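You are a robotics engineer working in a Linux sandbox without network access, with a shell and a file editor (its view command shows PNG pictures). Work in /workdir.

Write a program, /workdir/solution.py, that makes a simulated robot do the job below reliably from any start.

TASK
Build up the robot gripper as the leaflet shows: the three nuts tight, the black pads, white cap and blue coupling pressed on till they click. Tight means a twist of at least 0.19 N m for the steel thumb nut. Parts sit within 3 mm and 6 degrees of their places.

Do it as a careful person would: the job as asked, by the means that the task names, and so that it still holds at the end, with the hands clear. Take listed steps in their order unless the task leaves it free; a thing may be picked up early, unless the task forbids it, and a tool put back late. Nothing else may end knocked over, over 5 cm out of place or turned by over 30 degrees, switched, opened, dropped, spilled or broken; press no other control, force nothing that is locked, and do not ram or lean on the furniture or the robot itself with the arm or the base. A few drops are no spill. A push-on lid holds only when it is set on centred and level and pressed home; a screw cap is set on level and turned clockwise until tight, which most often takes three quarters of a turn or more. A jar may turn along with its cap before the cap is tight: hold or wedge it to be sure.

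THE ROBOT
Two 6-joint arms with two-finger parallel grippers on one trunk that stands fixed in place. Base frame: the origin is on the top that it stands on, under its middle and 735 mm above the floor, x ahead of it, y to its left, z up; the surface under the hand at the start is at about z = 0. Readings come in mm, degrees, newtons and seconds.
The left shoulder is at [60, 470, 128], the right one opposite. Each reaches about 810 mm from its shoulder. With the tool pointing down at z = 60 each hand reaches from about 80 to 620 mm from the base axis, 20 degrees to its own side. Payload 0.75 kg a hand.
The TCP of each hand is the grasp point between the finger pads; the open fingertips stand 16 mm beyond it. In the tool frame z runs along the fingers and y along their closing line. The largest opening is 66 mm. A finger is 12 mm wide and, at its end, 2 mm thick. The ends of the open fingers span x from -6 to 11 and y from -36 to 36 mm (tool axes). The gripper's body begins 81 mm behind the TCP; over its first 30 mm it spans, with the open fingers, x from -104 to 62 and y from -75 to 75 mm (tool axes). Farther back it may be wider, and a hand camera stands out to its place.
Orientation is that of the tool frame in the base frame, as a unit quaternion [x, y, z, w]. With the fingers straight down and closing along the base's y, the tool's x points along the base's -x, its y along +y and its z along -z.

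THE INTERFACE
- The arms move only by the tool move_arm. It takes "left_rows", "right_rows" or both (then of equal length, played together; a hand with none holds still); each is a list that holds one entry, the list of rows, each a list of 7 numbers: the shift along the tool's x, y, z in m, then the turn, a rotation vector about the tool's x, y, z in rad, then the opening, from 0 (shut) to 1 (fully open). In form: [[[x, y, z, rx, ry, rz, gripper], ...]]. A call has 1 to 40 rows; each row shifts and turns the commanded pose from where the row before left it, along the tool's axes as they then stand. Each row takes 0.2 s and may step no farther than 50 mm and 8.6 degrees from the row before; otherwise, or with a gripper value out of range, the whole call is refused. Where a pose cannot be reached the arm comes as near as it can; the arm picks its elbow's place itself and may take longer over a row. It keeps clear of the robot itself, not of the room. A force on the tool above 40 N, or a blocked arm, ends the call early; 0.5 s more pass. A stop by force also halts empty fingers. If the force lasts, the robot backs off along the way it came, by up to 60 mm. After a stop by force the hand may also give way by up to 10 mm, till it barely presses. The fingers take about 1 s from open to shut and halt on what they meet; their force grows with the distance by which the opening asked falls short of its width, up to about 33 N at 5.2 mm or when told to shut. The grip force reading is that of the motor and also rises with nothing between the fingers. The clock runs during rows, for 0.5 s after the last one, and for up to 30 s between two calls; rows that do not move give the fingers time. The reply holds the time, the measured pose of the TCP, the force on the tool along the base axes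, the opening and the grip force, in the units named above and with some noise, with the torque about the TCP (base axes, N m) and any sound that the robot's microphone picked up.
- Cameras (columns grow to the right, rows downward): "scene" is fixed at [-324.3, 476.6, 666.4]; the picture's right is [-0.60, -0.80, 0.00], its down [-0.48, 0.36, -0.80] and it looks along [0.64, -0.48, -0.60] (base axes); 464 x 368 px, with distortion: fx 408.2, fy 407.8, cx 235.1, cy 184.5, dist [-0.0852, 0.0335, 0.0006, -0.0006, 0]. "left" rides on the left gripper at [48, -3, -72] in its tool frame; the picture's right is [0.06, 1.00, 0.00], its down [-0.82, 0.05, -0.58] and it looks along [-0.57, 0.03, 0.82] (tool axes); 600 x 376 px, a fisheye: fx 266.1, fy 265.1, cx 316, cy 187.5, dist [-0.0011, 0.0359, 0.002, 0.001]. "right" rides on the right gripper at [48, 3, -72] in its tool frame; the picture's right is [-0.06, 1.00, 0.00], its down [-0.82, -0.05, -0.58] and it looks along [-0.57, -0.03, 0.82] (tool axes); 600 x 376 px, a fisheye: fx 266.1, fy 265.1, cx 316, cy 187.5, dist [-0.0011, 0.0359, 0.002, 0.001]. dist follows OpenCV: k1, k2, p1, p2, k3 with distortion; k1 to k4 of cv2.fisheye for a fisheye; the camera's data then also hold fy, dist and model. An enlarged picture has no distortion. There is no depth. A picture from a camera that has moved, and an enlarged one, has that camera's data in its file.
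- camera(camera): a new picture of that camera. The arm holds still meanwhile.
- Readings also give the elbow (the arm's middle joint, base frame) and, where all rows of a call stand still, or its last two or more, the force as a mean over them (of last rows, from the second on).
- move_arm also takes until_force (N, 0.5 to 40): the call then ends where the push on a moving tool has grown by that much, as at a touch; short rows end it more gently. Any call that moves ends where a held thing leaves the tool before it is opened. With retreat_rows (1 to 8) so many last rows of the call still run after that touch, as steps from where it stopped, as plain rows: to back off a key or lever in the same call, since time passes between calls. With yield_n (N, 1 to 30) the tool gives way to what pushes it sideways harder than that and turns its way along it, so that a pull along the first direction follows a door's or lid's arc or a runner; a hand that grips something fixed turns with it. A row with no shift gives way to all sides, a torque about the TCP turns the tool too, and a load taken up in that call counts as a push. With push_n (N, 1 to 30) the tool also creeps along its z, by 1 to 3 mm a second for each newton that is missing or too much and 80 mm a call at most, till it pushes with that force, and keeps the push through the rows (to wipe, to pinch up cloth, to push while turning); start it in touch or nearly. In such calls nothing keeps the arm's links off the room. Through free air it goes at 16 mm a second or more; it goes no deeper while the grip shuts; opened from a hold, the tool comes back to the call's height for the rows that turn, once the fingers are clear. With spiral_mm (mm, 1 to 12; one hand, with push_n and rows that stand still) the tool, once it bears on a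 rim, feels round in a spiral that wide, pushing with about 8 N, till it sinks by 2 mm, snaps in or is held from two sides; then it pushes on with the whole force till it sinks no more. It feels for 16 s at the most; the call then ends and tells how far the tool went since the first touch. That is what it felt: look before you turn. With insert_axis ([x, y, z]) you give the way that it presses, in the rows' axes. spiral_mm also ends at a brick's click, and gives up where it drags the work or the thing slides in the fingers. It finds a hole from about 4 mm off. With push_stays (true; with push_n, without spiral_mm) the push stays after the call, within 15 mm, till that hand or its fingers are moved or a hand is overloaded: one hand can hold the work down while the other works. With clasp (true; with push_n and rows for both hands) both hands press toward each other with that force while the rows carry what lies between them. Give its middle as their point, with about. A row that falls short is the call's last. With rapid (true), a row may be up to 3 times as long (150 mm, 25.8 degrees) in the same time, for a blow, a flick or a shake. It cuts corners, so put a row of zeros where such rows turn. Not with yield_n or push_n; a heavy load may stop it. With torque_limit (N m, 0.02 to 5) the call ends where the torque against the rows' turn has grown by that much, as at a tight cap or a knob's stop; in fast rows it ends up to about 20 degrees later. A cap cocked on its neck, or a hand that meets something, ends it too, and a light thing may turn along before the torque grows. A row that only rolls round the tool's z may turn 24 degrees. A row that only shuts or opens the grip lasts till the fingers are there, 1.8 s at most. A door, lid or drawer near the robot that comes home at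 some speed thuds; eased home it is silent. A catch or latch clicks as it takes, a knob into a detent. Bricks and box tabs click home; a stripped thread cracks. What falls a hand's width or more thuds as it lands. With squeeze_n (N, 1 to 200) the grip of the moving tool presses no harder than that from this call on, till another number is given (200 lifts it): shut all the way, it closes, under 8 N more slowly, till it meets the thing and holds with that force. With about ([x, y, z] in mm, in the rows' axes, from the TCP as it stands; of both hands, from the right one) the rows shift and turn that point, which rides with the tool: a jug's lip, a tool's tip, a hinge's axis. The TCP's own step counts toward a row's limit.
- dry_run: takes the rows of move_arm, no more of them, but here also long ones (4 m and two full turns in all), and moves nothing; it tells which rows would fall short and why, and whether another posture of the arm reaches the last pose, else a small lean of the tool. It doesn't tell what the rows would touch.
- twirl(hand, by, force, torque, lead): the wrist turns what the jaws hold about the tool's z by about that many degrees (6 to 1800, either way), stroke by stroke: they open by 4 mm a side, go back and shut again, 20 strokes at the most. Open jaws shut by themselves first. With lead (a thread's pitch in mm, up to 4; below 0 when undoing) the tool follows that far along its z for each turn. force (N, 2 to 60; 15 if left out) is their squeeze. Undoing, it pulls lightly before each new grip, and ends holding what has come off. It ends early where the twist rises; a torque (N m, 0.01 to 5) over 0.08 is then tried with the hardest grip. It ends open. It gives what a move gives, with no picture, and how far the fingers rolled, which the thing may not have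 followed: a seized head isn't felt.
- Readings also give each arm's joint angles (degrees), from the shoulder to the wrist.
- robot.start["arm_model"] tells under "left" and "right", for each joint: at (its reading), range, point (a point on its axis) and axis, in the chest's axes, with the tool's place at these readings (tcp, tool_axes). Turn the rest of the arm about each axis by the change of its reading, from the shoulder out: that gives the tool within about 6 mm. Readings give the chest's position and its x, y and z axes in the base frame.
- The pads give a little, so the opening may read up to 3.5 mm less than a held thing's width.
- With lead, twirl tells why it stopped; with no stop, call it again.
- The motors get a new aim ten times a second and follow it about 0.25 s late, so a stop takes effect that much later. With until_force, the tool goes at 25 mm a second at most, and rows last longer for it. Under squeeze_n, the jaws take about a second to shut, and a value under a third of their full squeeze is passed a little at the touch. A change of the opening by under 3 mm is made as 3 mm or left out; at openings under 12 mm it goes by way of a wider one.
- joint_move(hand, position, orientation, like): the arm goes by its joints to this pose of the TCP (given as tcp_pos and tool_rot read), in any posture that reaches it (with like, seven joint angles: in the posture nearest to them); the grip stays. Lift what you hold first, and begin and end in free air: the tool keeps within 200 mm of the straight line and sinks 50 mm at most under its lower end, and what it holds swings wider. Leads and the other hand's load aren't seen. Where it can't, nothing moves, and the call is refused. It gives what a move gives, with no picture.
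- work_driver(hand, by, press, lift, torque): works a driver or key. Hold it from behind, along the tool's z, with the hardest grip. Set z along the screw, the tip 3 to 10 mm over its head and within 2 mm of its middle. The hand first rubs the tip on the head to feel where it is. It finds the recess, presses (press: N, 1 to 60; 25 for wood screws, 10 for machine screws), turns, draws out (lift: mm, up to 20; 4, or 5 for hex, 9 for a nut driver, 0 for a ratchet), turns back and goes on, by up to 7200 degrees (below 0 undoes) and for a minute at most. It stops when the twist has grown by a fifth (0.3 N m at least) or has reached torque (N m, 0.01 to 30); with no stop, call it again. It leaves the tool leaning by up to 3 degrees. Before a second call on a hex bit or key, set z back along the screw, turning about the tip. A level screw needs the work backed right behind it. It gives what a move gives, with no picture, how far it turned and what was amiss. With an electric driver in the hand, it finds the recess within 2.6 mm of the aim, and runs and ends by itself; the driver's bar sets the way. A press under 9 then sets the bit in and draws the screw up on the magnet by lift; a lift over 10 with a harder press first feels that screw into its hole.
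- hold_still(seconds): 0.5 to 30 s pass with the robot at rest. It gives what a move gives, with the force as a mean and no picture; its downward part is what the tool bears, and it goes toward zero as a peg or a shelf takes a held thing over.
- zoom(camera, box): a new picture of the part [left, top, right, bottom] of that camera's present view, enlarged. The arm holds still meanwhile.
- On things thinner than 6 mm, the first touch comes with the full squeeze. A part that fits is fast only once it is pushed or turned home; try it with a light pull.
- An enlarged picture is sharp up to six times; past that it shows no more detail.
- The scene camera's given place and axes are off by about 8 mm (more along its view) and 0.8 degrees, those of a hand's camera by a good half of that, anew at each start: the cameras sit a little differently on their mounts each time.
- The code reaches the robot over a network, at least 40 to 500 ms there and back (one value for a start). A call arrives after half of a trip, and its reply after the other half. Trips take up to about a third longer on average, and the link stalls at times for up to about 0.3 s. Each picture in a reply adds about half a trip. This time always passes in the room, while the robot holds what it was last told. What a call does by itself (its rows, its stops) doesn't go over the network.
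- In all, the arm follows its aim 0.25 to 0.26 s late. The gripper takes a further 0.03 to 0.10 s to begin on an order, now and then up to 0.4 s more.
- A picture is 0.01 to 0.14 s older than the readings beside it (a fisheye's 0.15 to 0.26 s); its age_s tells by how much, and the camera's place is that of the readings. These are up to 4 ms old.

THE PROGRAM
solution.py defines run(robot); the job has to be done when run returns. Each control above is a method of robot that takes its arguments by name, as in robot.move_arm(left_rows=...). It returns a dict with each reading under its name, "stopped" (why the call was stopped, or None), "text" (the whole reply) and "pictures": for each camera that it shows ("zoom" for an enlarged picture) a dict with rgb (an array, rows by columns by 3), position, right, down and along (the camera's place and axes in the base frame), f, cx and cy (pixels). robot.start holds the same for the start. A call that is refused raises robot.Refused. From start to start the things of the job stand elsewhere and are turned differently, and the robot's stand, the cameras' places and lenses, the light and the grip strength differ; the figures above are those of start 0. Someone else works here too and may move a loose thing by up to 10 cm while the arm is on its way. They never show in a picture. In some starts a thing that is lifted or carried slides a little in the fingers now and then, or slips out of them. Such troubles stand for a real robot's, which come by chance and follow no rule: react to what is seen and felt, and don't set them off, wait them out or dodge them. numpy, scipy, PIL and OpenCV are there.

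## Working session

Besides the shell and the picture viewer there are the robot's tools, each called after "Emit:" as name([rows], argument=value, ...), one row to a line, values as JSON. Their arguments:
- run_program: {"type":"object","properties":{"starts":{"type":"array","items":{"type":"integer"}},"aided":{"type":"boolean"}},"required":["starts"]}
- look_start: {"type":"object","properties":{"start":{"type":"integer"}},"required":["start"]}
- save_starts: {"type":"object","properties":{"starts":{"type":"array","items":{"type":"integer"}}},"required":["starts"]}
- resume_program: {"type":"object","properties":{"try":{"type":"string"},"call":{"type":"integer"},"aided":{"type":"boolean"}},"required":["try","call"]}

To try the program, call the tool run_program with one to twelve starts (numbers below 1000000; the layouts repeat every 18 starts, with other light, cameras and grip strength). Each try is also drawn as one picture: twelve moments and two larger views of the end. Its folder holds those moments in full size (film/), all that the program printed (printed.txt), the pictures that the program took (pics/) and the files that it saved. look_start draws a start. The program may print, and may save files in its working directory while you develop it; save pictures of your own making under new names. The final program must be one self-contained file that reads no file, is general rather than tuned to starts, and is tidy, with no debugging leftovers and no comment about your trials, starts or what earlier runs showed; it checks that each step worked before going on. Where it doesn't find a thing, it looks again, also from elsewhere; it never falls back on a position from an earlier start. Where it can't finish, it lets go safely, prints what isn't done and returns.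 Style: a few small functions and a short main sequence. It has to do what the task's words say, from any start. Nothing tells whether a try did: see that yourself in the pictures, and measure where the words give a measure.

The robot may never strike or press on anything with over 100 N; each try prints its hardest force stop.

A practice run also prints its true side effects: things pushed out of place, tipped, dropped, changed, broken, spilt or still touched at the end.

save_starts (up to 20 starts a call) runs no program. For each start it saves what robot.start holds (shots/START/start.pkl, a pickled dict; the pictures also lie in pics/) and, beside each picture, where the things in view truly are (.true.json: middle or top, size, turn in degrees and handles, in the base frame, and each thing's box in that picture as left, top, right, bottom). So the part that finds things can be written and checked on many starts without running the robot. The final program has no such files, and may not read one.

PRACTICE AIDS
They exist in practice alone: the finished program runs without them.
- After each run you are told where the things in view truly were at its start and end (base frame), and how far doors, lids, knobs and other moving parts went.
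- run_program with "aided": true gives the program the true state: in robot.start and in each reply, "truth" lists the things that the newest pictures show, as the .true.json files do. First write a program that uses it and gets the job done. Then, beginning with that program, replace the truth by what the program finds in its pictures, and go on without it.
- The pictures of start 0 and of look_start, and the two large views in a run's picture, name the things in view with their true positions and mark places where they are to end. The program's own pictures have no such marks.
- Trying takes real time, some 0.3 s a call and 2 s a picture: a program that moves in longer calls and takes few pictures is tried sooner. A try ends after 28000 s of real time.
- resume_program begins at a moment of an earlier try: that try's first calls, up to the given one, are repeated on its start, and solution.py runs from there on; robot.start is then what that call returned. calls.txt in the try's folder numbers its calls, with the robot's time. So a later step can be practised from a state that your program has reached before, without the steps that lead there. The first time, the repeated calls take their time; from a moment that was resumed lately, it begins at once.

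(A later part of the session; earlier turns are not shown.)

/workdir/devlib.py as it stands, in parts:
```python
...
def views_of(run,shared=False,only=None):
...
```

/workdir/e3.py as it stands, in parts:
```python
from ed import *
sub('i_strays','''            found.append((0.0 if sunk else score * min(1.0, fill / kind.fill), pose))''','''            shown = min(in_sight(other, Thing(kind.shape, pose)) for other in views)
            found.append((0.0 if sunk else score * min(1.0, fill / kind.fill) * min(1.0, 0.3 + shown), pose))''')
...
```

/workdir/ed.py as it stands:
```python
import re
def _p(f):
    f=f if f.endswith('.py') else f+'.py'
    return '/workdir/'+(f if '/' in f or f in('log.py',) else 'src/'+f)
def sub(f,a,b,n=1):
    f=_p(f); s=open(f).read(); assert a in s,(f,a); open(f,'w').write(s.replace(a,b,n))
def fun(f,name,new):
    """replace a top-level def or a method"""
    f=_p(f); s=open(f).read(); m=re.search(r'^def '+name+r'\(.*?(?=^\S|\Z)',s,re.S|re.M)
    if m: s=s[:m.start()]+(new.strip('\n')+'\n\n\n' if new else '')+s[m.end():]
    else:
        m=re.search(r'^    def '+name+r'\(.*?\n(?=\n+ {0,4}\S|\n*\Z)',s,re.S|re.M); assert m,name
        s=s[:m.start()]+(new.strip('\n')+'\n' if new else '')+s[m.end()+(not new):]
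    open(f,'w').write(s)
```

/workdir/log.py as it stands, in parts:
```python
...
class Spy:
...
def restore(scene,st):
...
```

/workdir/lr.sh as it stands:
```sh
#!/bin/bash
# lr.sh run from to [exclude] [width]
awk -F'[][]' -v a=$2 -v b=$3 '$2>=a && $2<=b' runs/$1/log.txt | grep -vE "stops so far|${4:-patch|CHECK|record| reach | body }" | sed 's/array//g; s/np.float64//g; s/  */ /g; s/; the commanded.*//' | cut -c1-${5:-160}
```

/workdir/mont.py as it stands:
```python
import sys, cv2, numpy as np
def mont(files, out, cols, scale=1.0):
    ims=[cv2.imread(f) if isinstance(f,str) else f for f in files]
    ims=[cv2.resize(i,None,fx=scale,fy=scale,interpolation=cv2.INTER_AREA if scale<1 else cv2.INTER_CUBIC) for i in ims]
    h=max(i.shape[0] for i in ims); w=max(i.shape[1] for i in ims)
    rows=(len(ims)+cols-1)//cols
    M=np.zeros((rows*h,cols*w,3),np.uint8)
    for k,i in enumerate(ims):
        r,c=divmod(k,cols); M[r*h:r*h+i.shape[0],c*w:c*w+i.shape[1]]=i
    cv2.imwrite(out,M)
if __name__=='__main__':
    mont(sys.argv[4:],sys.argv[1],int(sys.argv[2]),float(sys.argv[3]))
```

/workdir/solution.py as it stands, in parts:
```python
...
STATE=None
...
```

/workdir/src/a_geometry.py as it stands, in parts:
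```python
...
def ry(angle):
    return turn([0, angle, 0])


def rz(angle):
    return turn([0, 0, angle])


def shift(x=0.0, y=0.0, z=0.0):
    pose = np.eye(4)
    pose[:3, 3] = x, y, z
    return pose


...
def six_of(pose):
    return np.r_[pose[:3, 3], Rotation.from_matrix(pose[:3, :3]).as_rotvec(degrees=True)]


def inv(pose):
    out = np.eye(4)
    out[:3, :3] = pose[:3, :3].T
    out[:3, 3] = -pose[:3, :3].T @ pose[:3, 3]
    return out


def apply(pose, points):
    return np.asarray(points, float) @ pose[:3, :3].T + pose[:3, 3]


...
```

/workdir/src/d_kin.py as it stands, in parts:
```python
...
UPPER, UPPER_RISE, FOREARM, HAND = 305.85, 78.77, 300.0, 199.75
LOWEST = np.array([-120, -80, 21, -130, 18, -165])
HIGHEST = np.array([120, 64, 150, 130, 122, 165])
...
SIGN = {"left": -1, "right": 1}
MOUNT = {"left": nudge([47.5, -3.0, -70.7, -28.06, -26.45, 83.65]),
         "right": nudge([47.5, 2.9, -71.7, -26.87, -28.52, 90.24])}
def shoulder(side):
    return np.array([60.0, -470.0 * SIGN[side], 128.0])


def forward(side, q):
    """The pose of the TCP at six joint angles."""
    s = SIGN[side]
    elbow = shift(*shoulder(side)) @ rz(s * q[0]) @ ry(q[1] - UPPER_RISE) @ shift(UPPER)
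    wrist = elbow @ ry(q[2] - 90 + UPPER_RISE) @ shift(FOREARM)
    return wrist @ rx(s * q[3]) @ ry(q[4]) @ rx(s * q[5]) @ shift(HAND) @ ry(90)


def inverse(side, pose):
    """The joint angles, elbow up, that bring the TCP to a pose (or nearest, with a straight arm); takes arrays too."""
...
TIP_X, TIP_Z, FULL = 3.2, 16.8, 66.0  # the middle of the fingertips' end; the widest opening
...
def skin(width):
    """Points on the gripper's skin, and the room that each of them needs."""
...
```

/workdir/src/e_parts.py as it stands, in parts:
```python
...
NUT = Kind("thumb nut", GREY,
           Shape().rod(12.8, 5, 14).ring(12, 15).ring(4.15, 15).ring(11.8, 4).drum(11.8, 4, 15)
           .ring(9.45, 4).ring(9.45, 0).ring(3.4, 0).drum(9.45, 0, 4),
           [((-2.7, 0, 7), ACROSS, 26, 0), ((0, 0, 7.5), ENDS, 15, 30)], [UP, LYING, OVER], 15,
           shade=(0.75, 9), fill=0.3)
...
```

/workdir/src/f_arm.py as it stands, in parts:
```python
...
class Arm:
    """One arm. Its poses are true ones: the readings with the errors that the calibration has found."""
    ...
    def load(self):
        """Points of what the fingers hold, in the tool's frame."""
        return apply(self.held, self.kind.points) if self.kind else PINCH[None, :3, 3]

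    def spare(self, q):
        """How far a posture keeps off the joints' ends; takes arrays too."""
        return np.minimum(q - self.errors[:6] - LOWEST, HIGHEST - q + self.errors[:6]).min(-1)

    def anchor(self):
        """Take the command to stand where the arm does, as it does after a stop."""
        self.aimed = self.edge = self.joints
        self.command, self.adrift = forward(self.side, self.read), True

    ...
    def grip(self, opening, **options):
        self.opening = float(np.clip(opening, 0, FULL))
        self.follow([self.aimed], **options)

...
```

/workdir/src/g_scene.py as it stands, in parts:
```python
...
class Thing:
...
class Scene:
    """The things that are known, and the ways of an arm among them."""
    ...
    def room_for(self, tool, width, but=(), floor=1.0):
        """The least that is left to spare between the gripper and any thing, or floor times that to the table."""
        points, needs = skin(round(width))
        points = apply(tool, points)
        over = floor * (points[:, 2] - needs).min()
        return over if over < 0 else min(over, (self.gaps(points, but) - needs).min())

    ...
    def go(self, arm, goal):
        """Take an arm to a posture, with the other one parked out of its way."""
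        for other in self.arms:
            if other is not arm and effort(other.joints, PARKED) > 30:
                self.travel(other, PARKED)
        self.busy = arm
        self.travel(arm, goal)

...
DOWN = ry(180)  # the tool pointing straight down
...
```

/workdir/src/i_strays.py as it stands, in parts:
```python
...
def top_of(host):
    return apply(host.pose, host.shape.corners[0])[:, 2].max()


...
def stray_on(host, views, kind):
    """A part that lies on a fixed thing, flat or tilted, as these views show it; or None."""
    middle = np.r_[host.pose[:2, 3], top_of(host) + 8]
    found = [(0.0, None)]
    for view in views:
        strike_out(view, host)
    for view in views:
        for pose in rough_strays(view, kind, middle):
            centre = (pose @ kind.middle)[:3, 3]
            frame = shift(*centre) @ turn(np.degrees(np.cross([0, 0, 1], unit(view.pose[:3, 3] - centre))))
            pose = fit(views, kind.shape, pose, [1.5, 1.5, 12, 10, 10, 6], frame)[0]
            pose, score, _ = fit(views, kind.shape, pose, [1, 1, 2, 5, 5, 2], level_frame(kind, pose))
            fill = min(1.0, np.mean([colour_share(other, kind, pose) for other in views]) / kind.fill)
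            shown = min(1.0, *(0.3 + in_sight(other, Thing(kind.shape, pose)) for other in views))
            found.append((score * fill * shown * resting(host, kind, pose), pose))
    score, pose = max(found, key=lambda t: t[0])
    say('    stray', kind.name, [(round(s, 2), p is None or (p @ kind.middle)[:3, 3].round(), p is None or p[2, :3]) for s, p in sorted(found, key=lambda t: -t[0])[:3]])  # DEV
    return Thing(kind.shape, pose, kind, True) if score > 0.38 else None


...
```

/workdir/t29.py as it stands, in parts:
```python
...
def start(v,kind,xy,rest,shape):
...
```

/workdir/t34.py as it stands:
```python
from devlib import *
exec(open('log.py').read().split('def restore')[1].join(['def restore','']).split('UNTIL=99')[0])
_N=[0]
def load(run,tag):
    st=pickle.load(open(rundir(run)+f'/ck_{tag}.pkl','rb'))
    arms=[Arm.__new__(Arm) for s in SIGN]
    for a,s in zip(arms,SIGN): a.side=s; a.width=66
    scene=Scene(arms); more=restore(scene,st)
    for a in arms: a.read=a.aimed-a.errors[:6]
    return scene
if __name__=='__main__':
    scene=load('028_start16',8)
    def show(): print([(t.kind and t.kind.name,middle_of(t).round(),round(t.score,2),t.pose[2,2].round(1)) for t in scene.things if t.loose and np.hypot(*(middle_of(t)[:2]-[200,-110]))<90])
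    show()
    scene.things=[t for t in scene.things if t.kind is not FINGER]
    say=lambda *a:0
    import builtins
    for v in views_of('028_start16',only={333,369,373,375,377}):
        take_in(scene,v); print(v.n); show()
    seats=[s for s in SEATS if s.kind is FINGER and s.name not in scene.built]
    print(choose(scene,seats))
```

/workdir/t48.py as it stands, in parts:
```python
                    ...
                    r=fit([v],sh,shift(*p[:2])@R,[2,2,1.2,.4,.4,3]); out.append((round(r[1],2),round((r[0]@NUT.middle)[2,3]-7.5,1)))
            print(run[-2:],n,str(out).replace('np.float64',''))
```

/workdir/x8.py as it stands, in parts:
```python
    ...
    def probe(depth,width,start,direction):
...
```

```bash
cd /workdir && grep -h CHECKPOINT runs/031_start38/log.txt | tail -12 | cut -c1-50; ./lr.sh 031_start38 505 560 "reach\|patch" 130 | head -40; grep -h CHECKPOINT runs/031_start39/log.txt | tail -5 | cut -c1-50; cat build.py
```

```text
[324] CHECKPOINT 7h t 696.9 611.1 cpu 158 mem 218 
[349] CHECKPOINT 7i t 746.6 611.1 cpu 161 mem 218 
[352] CHECKPOINT 8 t 749.5 611.1 cpu 162 mem 218 0
[366] CHECKPOINT 8h t 759.8 784.8 cpu 166 mem 218 
[382] CHECKPOINT 8i t 759.8 811.0 cpu 168 mem 218 
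[385] CHECKPOINT 9 t 759.8 814.0 cpu 169 mem 218 0
[396] CHECKPOINT 9h t 759.8 836.4 cpu 172 mem 218 
[407] CHECKPOINT 9i t 759.8 853.9 cpu 173 mem 218 
[505] CHECKPOINT 10 t 759.8 1095.3 cpu 180 mem 218
[519] CHECKPOINT 10h t 759.8 1122.6 cpu 183 mem 21
[535] CHECKPOINT 10h t 759.8 1157.3 cpu 189 mem 21
[556] CHECKPOINT 10i t 759.8 1190.1 cpu 193 mem 21
[505] body [-0.3 -0.29 -0.75 0.08 0.12 0.05] 0.83
[505] inspect [-0.18 -0.19 0.95 0.05 -0.2 -0. ] 0.87 0.82 22
[505] record base jaw 1 [ 0.22 0.25 0. -0.01 0. -1.92] 0.75
[505] record brass dowel 1 [ 0.38 0.39 0. 0. -0. -0.97] 0.0
[505] record red finger 1 [-0.09 -0.48 0.02 0.01 -0. -0.1 ] 0.87
[505] record thumb nut 1 [-0.16 -0.09 0.02 0. -0. 1.48] 0.87
[505] CHECKPOINT 10 t 759.8 1095.3 cpu 180 mem 218 02:00:27
[505] == thumb nut thumb nut 2 right 0 [ 367.6 -300.91 7.98]
[508] patch 508 [ 366. -302.] 584 thumb nut 0.74 1.0 ((0.86), 0.93, 1.0)
[508] patch 508 [ 382. -247.] 179 black pad 0.76 0.53 ((0.72), 0.34, 1.0)
[508] seen 0.86 [ 366.54 -301.86 6.94] right cost 0 g0 w26 take 0 tilt 0 open 12 put 0 tilt 0 open 12
[510] reach [-0.31 -0.49 -0.37] 0.25
[511] closer 0.75 [-0.76 0.04 -0.11 -0.09 0.01 0. ] z -0.5 up [-0. 0. 1.]
[512] reach [-2.38 -1.22 -1.02] 0.59
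[513] reach [0.67 0.76 0.91] 0.6
[514] reach [ 0.77 0.62 -0.5 ] 0.3
[515] reach [ 0.88 -0.4 0.21] 0.26
[517] shut 24.8 of 26 32.6 off [0.61 1.23 0.9 ]
[519] held [(([-0.22, -0.12, -1.03, -0.04, 0.02, 0.02]), 0.78), (([-0.04, -0.09, -1.28, -0.12, 0.4 , 0.03]), 0.78)]
[519] CHECKPOINT 10h t 759.8 1122.6 cpu 183 mem 218 02:00:44
[520] STOP move_arm stopped in row 10 (right hand): the held thing left the tool
[520] MISHAP stopped in row 10 (right hand): the held thing left the tool
[525] patch 525 [ 420. -242.] 892 black pad 0.74 1.0 ((0.81), 0.39, 1.0)
[525] patch 525 [ 358. -167.] 547 thumb nut 0.8 1.0 ((0.84), 1.04, 1.0)
[525] patch 525 [347. -84.] 294 spring 0.79 1.0 ((0.9), 1.74, 1.0)
[525] patch 525 [370. -32.] 42 spring 0.63 0.67 ((0.28), 1.12, 1.0)
[525] == thumb nut thumb nut 2 right 0 [ 358.33 -167.3 7.49]
[527] patch 527 [ 358. -169.] 549 thumb nut 0.72 1.0 ((0.81), 1.1, 1.0)
[527] patch 527 [347. -86.] 262 white cap 0.86 1.0 ((0.96), 1.92, 1.0)
[527] seen 0.84 [ 358.26 -167.94 7.21] right cost 0 g0 w26 take 0 tilt 0 open 12 put 0 tilt 0 open 12
[529] reach [0.16 0.44 0.97] 0.34
[530] closer 0.65 [ 0.26 -0.55 3.89 -0.02 0.12 -0. ] z -4.2 up [ 0. -0. 1.]
[531] reach [-0.26 0.18 0.26] 0.14
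[533] shut 24.4 of 26 33.1 off [1.31 0.08 1.13]
[535] held [(([-0.03, -0.09, 0.01, -0.07, 0.45, 0.01]), 0.6), (([-0.21, -0.06, -0.03, -0.3 , -0.58, 0.01]), 0.64)]
[535] CHECKPOINT 10h t 759.8 1157.3 cpu 189 mem 218 02:01:09
[537] reach [2.4 1.25 1.59] 0.38
[538] held [(([ 0.35, 0.16, 0.54, -0.08, -0.86, -0.02]), 0.63), (([ 0.04, 0.01, 1.69, 0.1 , 0.02, -0. ]), 0.65)]
[539] body [-0.36 -0.27 -0.97 -0.04 -0.08 -0.12] 0.86
[539] off [ 1.8 -2.2 11.53 0.11 -1.25 -0.03]
[904] CHECKPOINT 17h t 783.1 2119.9 cpu 293 mem 21
[910] CHECKPOINT 17s t 783.1 2134.2 cpu 294 mem 21
[922] CHECKPOINT 17h t 783.1 2156.4 cpu 298 mem 21
[941] CHECKPOINT 17i t 783.1 2197.4 cpu 303 mem 21
[950] CHECKPOINT 18 t 783.1 2208.6 cpu 304 mem 219
import sys,glob,base64,pickle
# usage: build.py [dev tail files] [checkpoint.pkl]
parts=sorted(glob.glob('/workdir/src/*.py'))
s=''.join(open(p).read() for p in parts).rstrip()+'\n'
if len(sys.argv)==1: s=''.join(l for l in s.splitlines(True) if '# DEV' not in l)
else: s+='\nSTATE=None\n'
for t in sys.argv[1:]:
    if t.endswith('.pkl'):
        s+='\nimport base64\nSTATE=_pk.loads(base64.b64decode(%r))\n'%base64.b64encode(open(t,'rb').read()); print('resume at call',pickle.load(open(t,'rb'))['call'])
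    elif '=' in t: s+='\n'+t+'\n'
    else: s+='\n\n'+open(t).read()
open('/workdir/solution.py','w').write(s)
```

```bash
cd /workdir && cat > x10.py <<'E'
def resumed(scene):
    STATE['call']=520
    restore(scene,STATE); arm=scene.busy; arm.kind=None; arm.anchor(); arm.opening=FULL
    scene.things.append(Thing(NUT.shape,shift(358,-168),NUT,True))
    arm.grip(FULL)
    return True
E
python3 build.py log.py x10.py UNTIL=12 LIMIT=500 runs/031_start38/ck_10h.pkl
```

```text
resume at call 535
```

Emit:
resume_program(try="031_start38", call=520)

```text
start 38: the program ran to its end; ended at 1825 s after 274 calls; force stops 0; side effects: none; picture: runs/032_start38/film.png
truly, at the start (base frame, mm): base jaw middle [117.0, -180.0, 24.0], turned 150.0 degrees; brass dowel middle [175.0, -256.0, 11.0], turned 19.0 degrees; gripper finger middle [399.0, 49.0, 8.0], turned -106.0 degrees; base jaw middle [155.0, -19.0, 24.0], turned -124.0 degrees; brass dowel middle [323.0, -151.0, 11.0], turned 109.0 degrees; gripper finger middle [171.0, -109.0, 8.0], turned 179.0 degrees; base jaw middle [165.0, 225.0, 24.0], turned 161.0 degrees; brass dowel middle [404.0, -359.0, 11.0], turned 76.0 degrees; gripper finger middle [480.0, 293.0, 8.0], turned -109.0 degrees; ejector spring middle [373.0, -25.0, 13.0], turned -98.0 degrees; ejector star middle [364.0, 242.0, 4.0], turned 131.0 degrees; steel thumb nut middle [369.0, -303.0, 8.0], turned -85.0 degrees; grip pad middle [324.0, 99.0, 8.0], turned -146.0 degrees; steel thumb nut middle [438.0, -268.0, 8.0], turned 176.0 degrees; grip pad middle [381.0, -238.0, 8.0], turned 89.0 degrees; steel thumb nut middle [328.0, -384.0, 8.0], turned 148.0 degrees
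truly, at the end (base frame, mm): base jaw middle [339.0, -20.0, 70.0], turned 0.0 degrees; brass dowel middle [264.0, -57.0, 66.0], turned 22.0 degrees; gripper finger middle [262.0, 20.0, 73.0], turned 119.0 degrees; base jaw middle [258.0, -67.0, 70.0], turned -120.0 degrees; brass dowel middle [328.0, -20.0, 66.0], turned 76.0 degrees; gripper finger middle [262.0, -61.0, 73.0], turned -120.0 degrees; base jaw middle [258.0, 26.0, 70.0], turned 119.0 degrees; brass dowel middle [264.0, 17.0, 66.0], turned 163.0 degrees; gripper finger middle [332.0, -21.0, 73.0], turned 0.0 degrees; ejector spring middle [373.0, -25.0, 13.0], turned -98.0 degrees; ejector star middle [364.0, 242.0, 4.0], turned 131.0 degrees; steel thumb nut middle [252.0, -77.0, 85.0], turned 17.0 degrees; grip pad middle [324.0, 99.0, 8.0], turned -146.0 degrees; steel thumb nut middle [351.0, -20.0, 85.0], turned -170.0 degrees; grip pad middle [424.0, -241.0, 8.0], turned 175.0 degrees; steel thumb nut middle [252.0, 37.0, 85.0], turned -165.0 degrees
Not done: spring, yellow star, blue coupling, white cap, black pad 1, black pad 2, black pad 3
```

```bash
cd /workdir && grep -E "==|MISHAP|flipped|seen|shut|twist|inspect|STOP" runs/032_start38/log.txt | grep -v inspect | cut -c1-150 | head -50; python3 build.py log.py LIMIT=300 runs/031_start39/ck_18.pkl
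```

```text
[521] == thumb nut thumb nut 2 right 0 [ 358.  -168.     7.5]
[524]     seen 0.81 [ 357.72 -167.94    7.44] right cost 0 g0 w26 take 0 tilt 0 open 12 put 0 tilt 0 open 12
[527]     flipped 0.75 [60, 28, 27]
[527] MISHAP the part lies the other way round
[531] == thumb nut thumb nut 2 right 1 [ 325.53 -382.23    7.64]
[533]     seen 0.92 [ 326.47 -383.06    6.87] right cost 1 g0 w26 take 0 tilt 0 open 12 put 0 tilt 0 open 12
[536]     flipped 0.46 [2, 35, 35]
[539]     shut 24.1 of 26 32.7 off [ 0.34  0.76 -0.34]
[624] STOP move_arm stopped in row 21 (right hand): the torque grew by the amount asked; the commanded pose is now the measured one 1402.3
[639]     twist [0.   0.   0.09 0.12 0.2  0.25 0.31 0.26 0.32] 1.6 24.3
[643] == thumb nut None right 353 [ 357.84 -168.69    8.58]
[646]     seen 2.0 [ 357.84 -168.69    8.58] right cost 73 g0 w26 take 23 tilt 38 open 12 put 49 tilt 52 open 12
[649]     flipped 0.72 [32, 56, 55]
[654]     shut 24.8 of 26 32.7 off [-0.05  0.39 -0.86]
[662] == thumb nut None right 182 [  90.  -200.    12.8]
[664]     seen 0.75 [  86.74 -206.99   12.81] right cost 115 g14 w26 take 44 tilt 38 open 12 put 58 tilt 52 open 12
[667]     flipped 0.31 [-30, 30, 29]
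[670]     shut 24.8 of 26 32.9 off [ 0.1  -0.2  -0.34]
[678] == thumb nut thumb nut 3 right 0 [130.  -40.    7.5]
[680]     seen 0.93 [128.56 -39.16   7.85] right cost 0 g0 w26 take 0 tilt 0 open 12 put 0 tilt 0 open 12
[683]     flipped 0.45 [-1, 39, 39]
[687]     shut 24.8 of 26 32.8 off [ 1.98  0.17 -1.28]
[690] STOP move_arm stopped in row 8 (right hand): the held thing left the tool; the commanded pose is now the measured one 1548.0
[690] MISHAP stopped in row 8 (right hand): the held thing left the tool; the commanded pose is now the measured one
[695] == thumb nut thumb nut 3 right 3 [179.32 -60.71   7.73]
[697]     seen 0.93 [179.45 -61.31   7.8 ] right cost 3 g0 w26 take 3 tilt 0 open 12 put 0 tilt 0 open 12
[701]     flipped 0.46 [2, 34, 35]
[704]     shut 24.8 of 26 33.2 off [-0.19 -0.23 -0.04]
[774] STOP move_arm stopped in row 22 (right hand): the torque grew by the amount asked; the commanded pose is now the measured one 1790.4
[787]     twist [ 0.    0.   -0.03  0.17  0.22  0.25  0.27  0.26  0.33  0.28] 2.3 24.8
resume at call 950
```

Emit:
resume_program(try="031_start39", call=950)

```text
start 39: the program crashed; ended at 2807 s after 300 calls; force stops 0; side effects: none; picture: runs/033_start39/film.png
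truly, at the start (base frame, mm): base jaw middle [441.0, 113.0, 24.0], turned -62.0 degrees; brass dowel middle [455.0, -151.0, 11.0], turned -41.0 degrees; gripper finger middle [88.0, -123.0, 8.0], turned 17.0 degrees; base jaw middle [87.0, 160.0, 24.0], turned -94.0 degrees; brass dowel middle [341.0, -342.0, 11.0], turned 128.0 degrees; gripper finger middle [200.0, 139.0, 8.0], turned 70.0 degrees; base jaw middle [317.0, 247.0, 24.0], turned -124.0 degrees; brass dowel middle [241.0, -130.0, 11.0], turned 117.0 degrees; gripper finger middle [352.0, 173.0, 8.0], turned -86.0 degrees; ejector spring middle [289.0, -361.0, 13.0], turned 48.0 degrees; ejector star middle [392.0, -104.0, 4.0], turned -105.0 degrees; steel thumb nut middle [167.0, 22.0, 8.0], turned -153.0 degrees; grip pad middle [445.0, -363.0, 8.0], turned 129.0 degrees; steel thumb nut middle [333.0, -225.0, 8.0], turned -179.0 degrees; grip pad middle [474.0, -310.0, 8.0], turned -112.0 degrees; steel thumb nut middle [443.0, -210.0, 8.0], turned 44.0 degrees
truly, at the end (base frame, mm): base jaw middle [258.0, -67.0, 70.0], turned -121.0 degrees; gripper finger middle [332.0, -20.0, 73.0], turned -1.0 degrees; base jaw middle [339.0, -20.0, 70.0], turned 0.0 degrees; brass dowel middle [328.0, -20.0, 66.0], turned 114.0 degrees; gripper finger middle [261.0, 21.0, 73.0], turned 119.0 degrees; base jaw middle [258.0, 26.0, 70.0], turned 120.0 degrees; brass dowel middle [264.0, -57.0, 66.0], turned 119.0 degrees; gripper finger middle [262.0, -61.0, 73.0], turned -122.0 degrees; ejector spring middle [285.0, -21.0, 71.0], turned 83.0 degrees; ejector star middle [277.0, -20.0, 88.0], turned -90.0 degrees; steel thumb nut middle [351.0, -20.0, 85.0], turned 179.0 degrees; grip pad middle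 [311.0, -20.0, 91.0], turned -35.0 degrees; steel thumb nut middle [252.0, -77.0, 85.0], turned 179.0 degrees; grip pad middle [271.0, 2.0, 91.0], turned 145.0 degrees; steel thumb nut middle [252.0, 37.0, 85.0], turned 72.0 degrees; grip pad middle [113.0, -389.0, 8.0], turned 164.0 degrees
call limit
```

```bash
cd /workdir && grep -E "==|MISHAP|stray|seen|shut|closer|STOP|TEXT" runs/033_start39/log.txt | sed 's/np.float64//g; s/array//g' | cut -c1-200 | head -40
```

```text
[998]     stray black pad [((0.24), ([285., -20., 105.]), ([-0.04,  0.27, -0.96])), ((0.22), ([314., -24.,  78.]), ([-1.,  0., -0.])), ((0.21), ([314., -23.,  96.]), ([ 0.18,  0.15, -0.97]))]
[1002]     stray black pad [((0.01), ([ 242., -198.,   31.]), ([-0.17, -0.01, -0.99])), (0.0, True, True), ((0.0), ([ 279., -330.,   23.]), ([-0.98,  0.  , -0.22]))]
[1007]     stray black pad [((0.37), ([ 71., 388.,  13.]), ([-0.99, -0.  ,  0.16])), ((0.37), ([147., 485.,  11.]), ([-1.  , -0.01,  0.03])), ((0.37), ([ 67., 388.,  13.]), ([-0.99, -0.  ,  0.16]))]
[1012]     stray black pad [((0.76), ([ 116., -390.,    8.]), ([-1.  , -0.02,  0.06])), ((0.74), ([ 116., -390.,    9.]), ([-1.  , -0.07, -0.02])), ((0.73), ([ 117., -390.,    9.]), ([-1.  ,  0.01,  0
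[1012] == black pad black pad 3 right 114 [ 116.44 -389.91    8.11]
[1013] TEXT right hand out of reach, approached as far as the arm can: row 5 (row 5: the arm would meet the robot's body; short by 9.0 mm and 2.0 degrees)
[1015]     seen 0.82 [ 115.7 -390.4    8. ] right cost 115 g27 w16.5 take 47 tilt 41 open 8 put 41 tilt 45 open 12
[1016] TEXT right hand out of reach, approached as far as the arm can: row 2 (row 2: the arm would meet the robot's body; short by 4.0 mm and 2.0 degrees)
[1018] TEXT right hand out of reach, approached as far as the arm can: row 2 (row 2: the arm would meet the robot's body; short by 6.0 mm and 5.0 degrees)
[1019] TEXT right hand out of reach, approached as far as the arm can: row 6 (row 6: the arm would meet the robot's body; short by 5.0 mm and 0.0 degrees)
[1020] MISHAP something holds the hand back
[1023] STOP move_arm stopped in row 6 (right hand): the arm was blocked (upper arm on something outside); the commanded pose is now the measured one 2404.4
[1023] TEXT the right upper arm leant on something, up to 86 N
[1023] TEXT hardest press of base, trunk or arm so far: 86 N
[1023] MISHAP stopped in row 6 (right hand): the arm was blocked (upper arm on something outside); the commanded pose is now the measured one
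[1024] TEXT the right upper arm leant on something, up to 16 N
[1024] TEXT hardest press of base, trunk or arm so far: 86 N
[1025] TEXT hardest press of base, trunk or arm so far: 86 N
[1026] TEXT hardest press of base, trunk or arm so far: 86 N
[1027] TEXT hardest press of base, trunk or arm so far: 86 N
[1028] == black pad black pad 3 right 115 [ 115.7 -390.4    8. ]
[1029] TEXT right hand out of reach, approached as far as the arm can: row 19 (row 19: the arm would meet the robot's body; short by 12.0 mm and 0.0 degrees)
[1029] TEXT hardest press of base, trunk or arm so far: 86 N
[1031]     seen 0.88 [ 115.81 -389.89    7.61] right cost 120 g27 w16.5 take 52 tilt 41 open 8 put 41 tilt 45 open 12
[1032] TEXT right hand out of reach, approached as far as the arm can: row 3 (row 3: the arm would meet the robot's body; short by 7.0 mm and 6.0 degrees)
[1032] TEXT hardest press of base, trunk or arm so far: 86 N
[1034] TEXT right hand out of reach, approached as far as the arm can: row 3 (row 3: the arm would meet the robot's body; short by 10.0 mm and 2.0 degrees)
[1034] TEXT hardest press of base, trunk or arm so far: 86 N
[1035] TEXT hardest press of base, trunk or arm so far: 86 N
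[1036] TEXT hardest press of base, trunk or arm so far: 86 N
[1036] MISHAP something holds the hand back
[1037] TEXT hardest press of base, trunk or arm so far: 86 N
[1038] TEXT hardest press of base, trunk or arm so far: 86 N
[1039] TEXT right hand out of reach, approached as far as the arm can: row 5 (row 5: joint 5 at its end (1 is at the shoulder); short by 5.0 mm and 2.0 degrees)
[1039] TEXT hardest press of base, trunk or arm so far: 86 N
[1040] STOP joint_move stopped (right hand): the arm was blocked; the commanded pose is now the measured one 2436.6
[1040] TEXT the right upper arm leant on something, up to 26 N
[1040] TEXT hardest press of base, trunk or arm so far: 86 N
[1041] == black pad black pad 3 right 120 [ 115.81 -389.89    7.61]
[1042] TEXT right hand out of reach, approached as far as the arm can: row 4 (row 4: joint 5 at its end (1 is at the shoulder); short by 18.0 mm and 0.0 degrees)
```

```bash
cd /workdir && ls runs/033_start39 | head -20; grep -nE "^ *(101[3-9]|102[0-4])\b" runs/033_start39/calls.txt | cut -c1-260; grep -l "leant" runs/*/log.txt; grep -c "robot's body" runs/03[01]*/log.txt | tr '\n' ' '
```

```text
calls.txt
film
film.png
log.txt
pics
printed.txt
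shots.pkl
solution.py
1013:1013 2391.2 s move_arm
1014:1014 2391.7 s zoom
1015:1015 2394.3 s move_arm
1016:1016 2395.8 s move_arm
1017:1017 2397.8 s move_arm
1018:1018 2399.7 s move_arm
1019:1019 2400.7 s move_arm
1020:1020 2402.4 s move_arm
1021:1021 2404.4 s move_arm
1022:1022 2405.4 s move_arm
1023:1023 2407.2 s move_arm
1024:1024 2409.6 s move_arm
runs/033_start39/log.txt
runs/030_start18/log.txt:0 runs/030_start19/log.txt:0 runs/030_start20/log.txt:0 runs/030_start21/log.txt:1 runs/030_start23/log.txt:0 runs/030_start26/log.txt:0 runs/030_start28/log.txt:0 runs/030_start30/log.txt:0 runs/030_start32/log.txt:0 runs/030_start33/log.txt:3 runs/030_start34/log.txt:0 runs/030_start35/log.txt:0 runs/031_start37/log.txt:0 runs/031_start38/log.txt:0 runs/031_start39/log.txt:0 runs/031_start42/log.txt:0 runs/031_start46/log.txt:0 runs/031_start47/log.txt:0 runs/031_start48/log.txt:0 runs/031_start49/log.txt:0 runs/031_start50/log.txt:0 runs/031_start51/log.txt:0 runs/031_start52/log.txt:0 runs/031_start53/log.txt:0 
```

View /workdir/runs/033_start39/film.png

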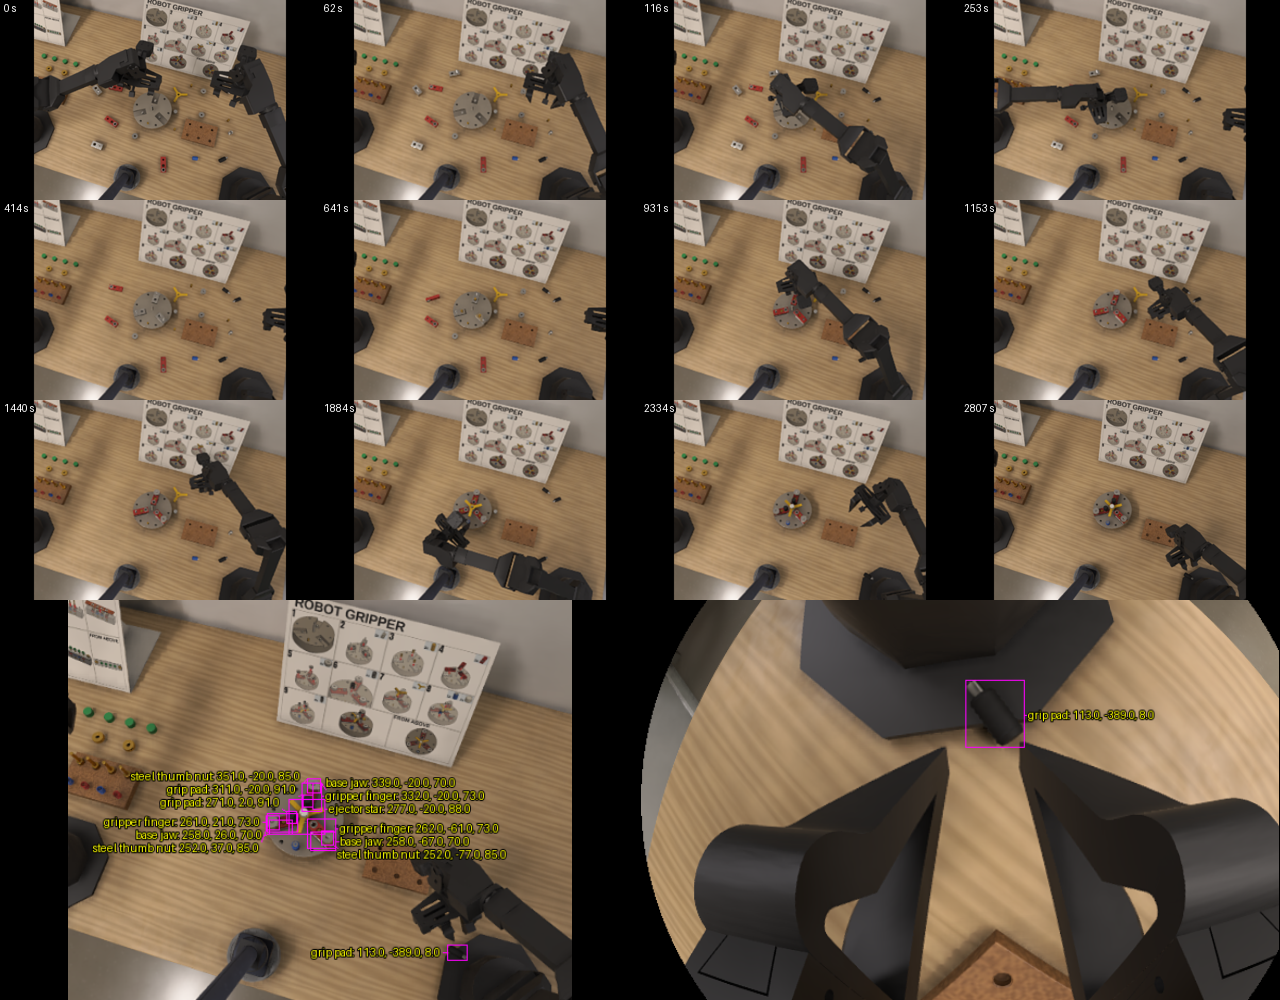

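```bash
cd /workdir && cat > t53.py <<'E'
from t34 import *
for v in views_of('033_start39',only=set(range(1003,1045))): print(v.n,v.arm.side,(v.read).round(),v.tool[:3,3].round())
E
python3 t53.py; grep -E "leant|STOP" runs/033_start39/log.txt | cut -c1-140 | head -24; grep -h "robot's body" runs/030_start{21,33}/log.txt | cut -c1-170; cat runs/033_start39/printed.txt | tail -5
```

```text
1005 left [  1. -26. 135.   9.  97.  20.] [181. 436. 146.]
1007 left [ 30. -36. 137.   3.  95.   9.] [158. 403. 155.]
1010 right [  2. -27. 135.  13.  97.  20.] [ 183. -427.  152.]
1012 right [ 32. -37. 136.   7.  95.  11.] [ 151. -396.  162.]
1015 right [ 33. -16. 138.   9.  86.  10.] [ 164. -374.   96.]
1028 right [ 10. -49. 132.  14. 105.  67.] [ 138. -417.  215.]
1031 right [ 21. -16. 139.  12.  88.  15.] [ 170. -392.  100.]
1041 right [-29. -54. 134.  17. 116.  44.] [ 112. -448.  217.]
1044 right [-63. -46. 130.  11. 126.  23.] [  93. -486.  239.]
[1023] STOP move_arm stopped in row 6 (right hand): the arm was blocked (upper arm on something outside); the commanded pose is now the meas
[1023] TEXT the right upper arm leant on something, up to 86 N
[1024] TEXT the right upper arm leant on something, up to 16 N
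[1040] STOP joint_move stopped (right hand): the arm was blocked; the commanded pose is now the measured one 2436.6
[1040] TEXT the right upper arm leant on something, up to 26 N
[1042] TEXT the right upper arm leant on something, up to 16 N
[1054] STOP joint_move stopped (right hand): the arm was blocked (upper arm on something outside); the commanded pose is now the measured on
[1054] TEXT the right upper arm leant on something, up to 67 N
[1056] TEXT the right upper arm leant on something, up to 16 N
[1080] STOP joint_move stopped (right hand): the arm was blocked; the commanded pose is now the measured one 2506.0
[1080] TEXT the right upper arm leant on something, up to 30 N
[1082] TEXT the right upper arm leant on something, up to 17 N
[1094] STOP joint_move stopped (right hand): the arm was blocked (upper arm on something outside); the commanded pose is now the measured on
[1094] TEXT the right upper arm leant on something, up to 83 N
[1096] TEXT the right upper arm leant on something, up to 13 N
[1145] STOP joint_move stopped (right hand): the arm was blocked; the commanded pose is now the measured one 2625.8
[1145] TEXT the right upper arm leant on something, up to 29 N
[1147] TEXT the right upper arm leant on something, up to 18 N
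[1172] STOP joint_move stopped (right hand): the arm was blocked; the commanded pose is now the measured one 2670.0
[1172] TEXT the right upper arm leant on something, up to 35 N
[1174] TEXT the right upper arm leant on something, up to 11 N
[1186] STOP joint_move stopped (right hand): the arm was blocked (upper arm on something outside); the commanded pose is now the measured on
[1186] TEXT the right upper arm leant on something, up to 84 N
[1188] TEXT the right upper arm leant on something, up to 22 N
[956] TEXT right hand out of reach, approached as far as the arm can: row 12 (row 12: the arm would meet the robot's body; short by 2.0 mm and 7.0 degrees)
[100] TEXT left hand out of reach, approached as far as the arm can: row 7 (row 7: the arm would meet the robot's body; short by 3.0 mm and 0.0 degrees)
[102] TEXT left hand out of reach, approached as far as the arm can: row 6 (row 6: the arm would meet the robot's body; short by 5.0 mm and 0.0 degrees)
[103] TEXT left hand out of reach, approached as far as the arm can: row 1 (row 1: the arm would meet the robot's body; short by 7.0 mm and 0.0 degrees)
call limit
```

```bash
cd /workdir && cat > t54.py <<'E'
from devlib import *
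Q=[]
for d in sorted(glob.glob('runs/03[01]_*')):
    for s in pickle.load(open(d+'/shots.pkl','rb')):
        told = shift(*s["position"]); told[:3, :3] = Rotation.from_matrix(np.transpose([s[k] for k in ("right", "down", "along")])).as_matrix()
        Q.append(np.r_[inverse(s['side'], told @ inv(MOUNT[s['side']])),int(d[-2:]),s['n']])
Q=np.array(Q); print(len(Q)); print(np.percentile(Q[:,:6],[0,0.1,1,99,99.9,100],axis=0).round())
print(Q[np.argsort(Q[:,1])[:12]].round())
print(Q[np.argsort(-Q[:,2])[:8]].round())
E
python3 t54.py; python3 - <<'E'
import pickle
s=pickle.load(open('/workdir/shots/0/start.pkl','rb'))
print([(j['range']) for j in s['arm_model']['right']['joints']] if 'joints' in s['arm_model']['right'] else s['arm_model']['right'])
E
```

```text
6012
[[ -15.  -37.   16. -127.   24. -165.]
 [ -10.  -26.   21. -108.   27. -160.]
 [   1.  -17.   30.  -68.   33. -159.]
 [  89.   51.  142.   71.  113.  164.]
 [  93.   56.  148.   74.  121.  165.]
 [ 102.   59.  152.  113.  122.  166.]]
[[  69.  -37.  123.  -10.   99.  -73.   39.  888.]
 [  11.  -32.  146.  -14.   57. -126.   51.  764.]
 [   5.  -29.  110.   11.   88.  144.   39. 1358.]
 [   7.  -28.  111.    7.   86.  148.   28.  915.]
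 [   5.  -27.  109.   11.   88.  144.   39. 1196.]
 [   6.  -27.  110.   11.   83.  144.   26.  383.]
 [  72.  -26.  108.   15.  107.   54.   39. 1312.]
 [   5.  -26.  108.    8.   85.  147.   47.  239.]
 [  70.  -26.  105.   14.  110.   54.   33.  442.]
 [   5.  -25.  108.   11.   87.  144.   39. 1034.]
 [   5.  -25.  106.    9.   89.  145.   34.  929.]
 [  71.  -25.  107.   14.  107.   52.   39. 1150.]]
[[  86.  -14.  152. -127.   24.  162.   37. 1038.]
 [   2.   -5.  149.   41.   61.   36.   37.  936.]
 [   2.   -9.  149.   39.   64.   39.   37.  945.]
 [  89.   -9.  148.  -46.   35.   95.   35.  913.]
 [  84.  -18.  148.   -2.   50.  138.   33.  168.]
 [  64.  -17.  148.   -3.   49. -118.   19.  336.]
 [  49.  -16.  148.    5.   46.   81.   32.  369.]
 [  90.   -8.  148.  -48.   35.   98.   53.  860.]]
{'at': [50.32, 6.88, 0.0, 75.93, -0.01, 98.03, 50.04], 'range': [[-175.0, 175.0], [-104.0, 70.0], [0.0, 0.0], [2.0, 178.0], [-175.0, 175.0], [-105.0, 126.0], [-175.0, 175.0]], 'point': [[60.0, -470.0, -48.0], [60.0, -470.0, 0.0], [60.0, -470.0, 0.0], [120.7, -396.8, 290.7], [247.4, -244.1, 315.7], [310.7, -167.7, 328.3], [309.8, -168.9, 223.5]], 'axis': [[0.0, 0.0, 1.0], [-0.7697, 0.6384, 0.0], [0.0, 0.0, 0.0], [-0.7697, 0.6384, 0.0], [0.6334, 0.7636, 0.1251], [-0.7697, 0.6385, -0.0002], [-0.0093, -0.0115, -0.9999]], 'slides': [False, False, False, False, False, False, False], 'tcp': [308.9, -170.0, 128.5], 'tool_axes': [[-1.0, -0.0041, 0.0086], [-0.0042, 0.9999, -0.0115], [-0.0085, -0.0115, -0.9999]]}
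```

```bash
cd /workdir && python3 - <<'E'
from ed import *
sub('d_kin','LOWEST = np.array([-120, -80, 21,','LOWEST = np.array([-120, -42, 21,')
sub('i_strays','if score > 0.38 else None','if score > (0.38 if top_of(host) > 5 else 0.55) else None')
E
grep -E "seen|closer|shut|MISHAP" runs/033_start39/log.txt | cut -c1-130 | tail -22;  python3 build.py log.py LIMIT=220 runs/031_start39/ck_18.pkl
```

```text
[1110]     seen 0.86 [ 116.22 -390.29    7.57] right cost 120 g27 w16.5 take 52 tilt 41 open 8 put 41 tilt 45 open 12
[1115] MISHAP something holds the hand back
[1123]     seen 0.87 [ 115.57 -390.12    6.9 ] right cost 128 g27 w16.5 take 61 tilt 41 open 8 put 41 tilt 45 open 12
[1128] MISHAP something holds the hand back
[1136]     seen 0.88 [ 115.69 -389.46    7.22] right cost 124 g27 w16.5 take 56 tilt 41 open 8 put 41 tilt 45 open 12
[1141] MISHAP something holds the hand back
[1149]     seen 0.88 [ 115.69 -389.46    7.22] right cost 124 g27 w16.5 take 56 tilt 41 open 8 put 41 tilt 45 open 12
[1155] MISHAP something holds the hand back
[1163]     seen 0.9 [ 115.71 -389.72    7.  ] right cost 127 g27 w16.5 take 59 tilt 41 open 8 put 41 tilt 45 open 12
[1168] MISHAP something holds the hand back
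[1176]     seen 0.9 [ 115.71 -389.72    7.  ] right cost 127 g27 w16.5 take 59 tilt 41 open 8 put 41 tilt 45 open 12
[1182] MISHAP something holds the hand back
[1190]     seen 0.9 [ 115.71 -389.72    7.  ] right cost 127 g27 w16.5 take 59 tilt 41 open 8 put 41 tilt 45 open 12
[1196] MISHAP something holds the hand back
[1199] MISHAP stopped in row 3 (right hand): the arm was blocked (arm near the robot's body); the commanded pose is now the measur
[1207]     seen 0.9 [ 115.53 -389.78    6.84] right cost 129 g27 w16.5 take 61 tilt 41 open 8 put 41 tilt 45 open 12
[1212] MISHAP something holds the hand back
[1220]     seen 0.9 [ 115.53 -389.78    6.84] right cost 129 g27 w16.5 take 61 tilt 41 open 8 put 41 tilt 45 open 12
[1226] MISHAP something holds the hand back
[1234]     seen 0.8 [ 115.97 -389.39    6.29] right cost 139 g27 w16.5 take 59 tilt 35 open 8 put 53 tilt 52 open 12
[1239] MISHAP something holds the hand back
[1247]     seen 0.84 [ 116.05 -390.32    6.99] right cost 128 g27 w16.5 take 60 tilt 41 open 8 put 41 tilt 45 open 12
resume at call 950
```

```bash
cd /workdir && cat > x11.py <<'E'
def run(robot):
    robot=Spy(robot); scene=Scene([Arm(robot,s) for s in SIGN]); restore(scene,STATE)
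    arm=scene.arms[1]; scene.go(arm,np.array([45,-10,135,0,85,60.]))
    out=[]; rng=np.random.default_rng(1); n=0
    while n<260:
        a=rng.uniform(20,80); r=rng.uniform(70,170); z=rng.uniform(8,60)
        p=shoulder('right')*[1,1,0]+[r*np.cos(np.radians(a)),r*np.sin(np.radians(a)),z]
        tool=shift(*p)@rz(rng.uniform(0,360))@ry(rng.uniform(-55,55))@DOWN
        q=inverse('right',tool)
        if arm.spare(q)<0 or scene.room_for(tool,24,scene.things,20)<-8 or scene.room_for(tool,24,scene.things,20)>30: continue
        n+=1
        cmd=forward('right',q-arm.errors[:6]); row=six_of(inv(arm.command)@cmd)
        t=robot._r.dry_run(right_rows=[[[*(row[:3]/1000).tolist(),*np.radians(row[3:]).tolist(),24/66]]])['text']
        out.append((cmd,q,t))
    _pk.dump(out,open('probe.pkl','wb'))
E
python3 build.py log.py x11.py runs/031_start39/ck_18.pkl
```

```text
resume at call 950
```

Emit:
resume_program(try="031_start39", call=950)

```text
start 39: the program ran to its end; ended at 2282 s after 261 calls; force stops 0; side effects: none; picture: runs/034_start39/film.png
truly, at the start (base frame, mm): base jaw middle [441.0, 113.0, 24.0], turned -62.0 degrees; brass dowel middle [455.0, -151.0, 11.0], turned -41.0 degrees; gripper finger middle [88.0, -123.0, 8.0], turned 17.0 degrees; base jaw middle [87.0, 160.0, 24.0], turned -94.0 degrees; brass dowel middle [341.0, -342.0, 11.0], turned 128.0 degrees; gripper finger middle [200.0, 139.0, 8.0], turned 70.0 degrees; base jaw middle [317.0, 247.0, 24.0], turned -124.0 degrees; brass dowel middle [241.0, -130.0, 11.0], turned 117.0 degrees; gripper finger middle [352.0, 173.0, 8.0], turned -86.0 degrees; ejector spring middle [289.0, -361.0, 13.0], turned 48.0 degrees; ejector star middle [392.0, -104.0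, 4.0], turned -105.0 degrees; steel thumb nut middle [167.0, 22.0, 8.0], turned -153.0 degrees; grip pad middle [445.0, -363.0, 8.0], turned 129.0 degrees; steel thumb nut middle [333.0, -225.0, 8.0], turned -179.0 degrees; grip pad middle [474.0, -310.0, 8.0], turned -112.0 degrees; steel thumb nut middle [443.0, -210.0, 8.0], turned 44.0 degrees
truly, at the end (base frame, mm): base jaw middle [258.0, -67.0, 70.0], turned -121.0 degrees; brass dowel middle [263.0, 17.0, 66.0], turned 21.0 degrees; gripper finger middle [332.0, -20.0, 73.0], turned -1.0 degrees; base jaw middle [339.0, -20.0, 70.0], turned 0.0 degrees; gripper finger middle [261.0, 21.0, 73.0], turned 119.0 degrees; base jaw middle [258.0, 26.0, 70.0], turned 120.0 degrees; brass dowel middle [264.0, -57.0, 66.0], turned 119.0 degrees; gripper finger middle [262.0, -61.0, 73.0], turned -122.0 degrees; ejector spring middle [285.0, -21.0, 71.0], turned 83.0 degrees; ejector star middle [277.0, -20.0, 88.0], turned -90.0 degrees; steel thumb nut middle [351.0, -20.0, 85.0], turned 179.0 degrees; grip pad middle [311.0, -20.0, 91.0], turned -35.0 degrees; steel thumb nut middle [252.0, -77.0, 85.0], turned 179.0 degrees; grip pad middle [271.0, 2.0, 91.0], turned 145.0 degrees; steel thumb nut middle [252.0, 37.0, 85.0], turned 72.0 degrees; grip pad middle [113.0, -389.0, 8.0], turned 164.0 degrees
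```

```bash
cd /workdir && cat > t55.py <<'E'
from devlib import *
import collections
P=pickle.load(open('runs/034_start39/probe.pkl','rb'))
print(collections.Counter(re.sub(r'[-\d.]+','#',t)[:200] for _,_,t in P).most_common(5))
bad=np.array(["robot's body" in t for _,_,t in P]); print(bad.sum())
S=shoulder('right')[:2]
def feats(cmd):
    pts,needs=skin(24); p=apply(cmd,pts); r=np.hypot(*(p[:,:2]-S).T)
    ax=[np.hypot(*(apply(cmd,[0,0,z])[:2]-S)) for z in (16,0,-40,-80,-120,-200)]
    return [(r-needs).min(),(r-needs)[pts[:,2]<-60].min(),*ax,inverse('right',cmd)[2]]
F=np.array([feats(c) for c,_,_ in P])
for k in range(F.shape[1]): print(k,np.percentile(F[bad,k],[0,50,90,100]).round(),np.percentile(F[~bad,k],[0,10,50]).round())
E
python3 t55.py
```

```text
[('every row is in reach', 124), ("right hand would fall short: row # (row #: the arm would meet the robot's body; short by # mm and # degrees; no clear posture reaches the last pose from here)", 94), ("right hand would fall short: row # (row #: the arm would meet the robot's body; short by # mm and # degrees; no clear posture reaches the last pose from here; it does with the tool turned by [#, #, #]", 27), ('right hand would fall short: row # (row #: joint # at its end (# is at the shoulder); short by # mm and # degrees; another posture of the arm reaches the last pose)', 8), ("right hand would fall short: row # (row #: the arm would meet the robot's body; short by # mm and # degrees; another posture of the arm reaches the last pose)", 6)]
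127
0 [ 61.  87. 105. 117.] [ 70.  89. 111.]
1 [ 64.  92. 112. 138.] [ 70.  89. 112.]
2 [ 73. 116. 143. 176.] [122. 135. 149.]
3 [ 82. 122. 145. 175.] [130. 141. 156.]
4 [107. 139. 155. 177.] [145. 156. 168.]
5 [132. 158. 176. 195.] [158. 166. 180.]
6 [156. 178. 198. 226.] [165. 176. 196.]
7 [179. 224. 254. 288.] [171. 196. 232.]
8 [134. 146. 149. 150.] [127. 134. 143.]
```

```bash
cd /workdir && cat >> t55.py <<'E'
print('---')
# fit: spheres in the tool frame against a vertical capsule
from scipy.optimize import differential_evolution
C=np.array([c for c,_,_ in P]); ok=np.array([t.startswith('every') for _,_,t in P]); use=bad|ok
def marg(x,C):
    top=x[0]; out=[]
    for px,py,pz,r in x[1:].reshape(-1,4):
        for s in (-1,1):
            p=C[:,:3,:3]@[px,s*py,pz]+C[:,:3,3]
            out.append(np.hypot(np.hypot(*(p[:,:2]-S).T),np.maximum(p[:,2]-top,0))-r)
    return np.min(out,0)
def loss(x):
    m=marg(x,C[use]); return np.log1p(np.exp(np.where(bad[use],m,-m)/1.5)).sum()
for n in (1,2):
    r=differential_evolution(loss,[(0,250)]+[(-60,60),(0,50),(-200,20),(80,190)]*n,seed=0,maxiter=250,tol=1e-3)
    m=marg(r.x,C[use]); print(n,r.x.round(),round(r.fun,1),((m<0)!=bad[use]).sum(),m[bad[use]].max().round(1),m[~bad[use]].min().round(1))
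E
python3 t55.py | sed -n '/---/,$p'
```

```text
---
1 [ 59.  -2.   3. -31. 152.] 109.8 25 21.1 -10.2
2 [  58.   -1.    6.  -11.  139.  -26.   41. -148.  190.] 61.0 21 6.5 -8.6
```

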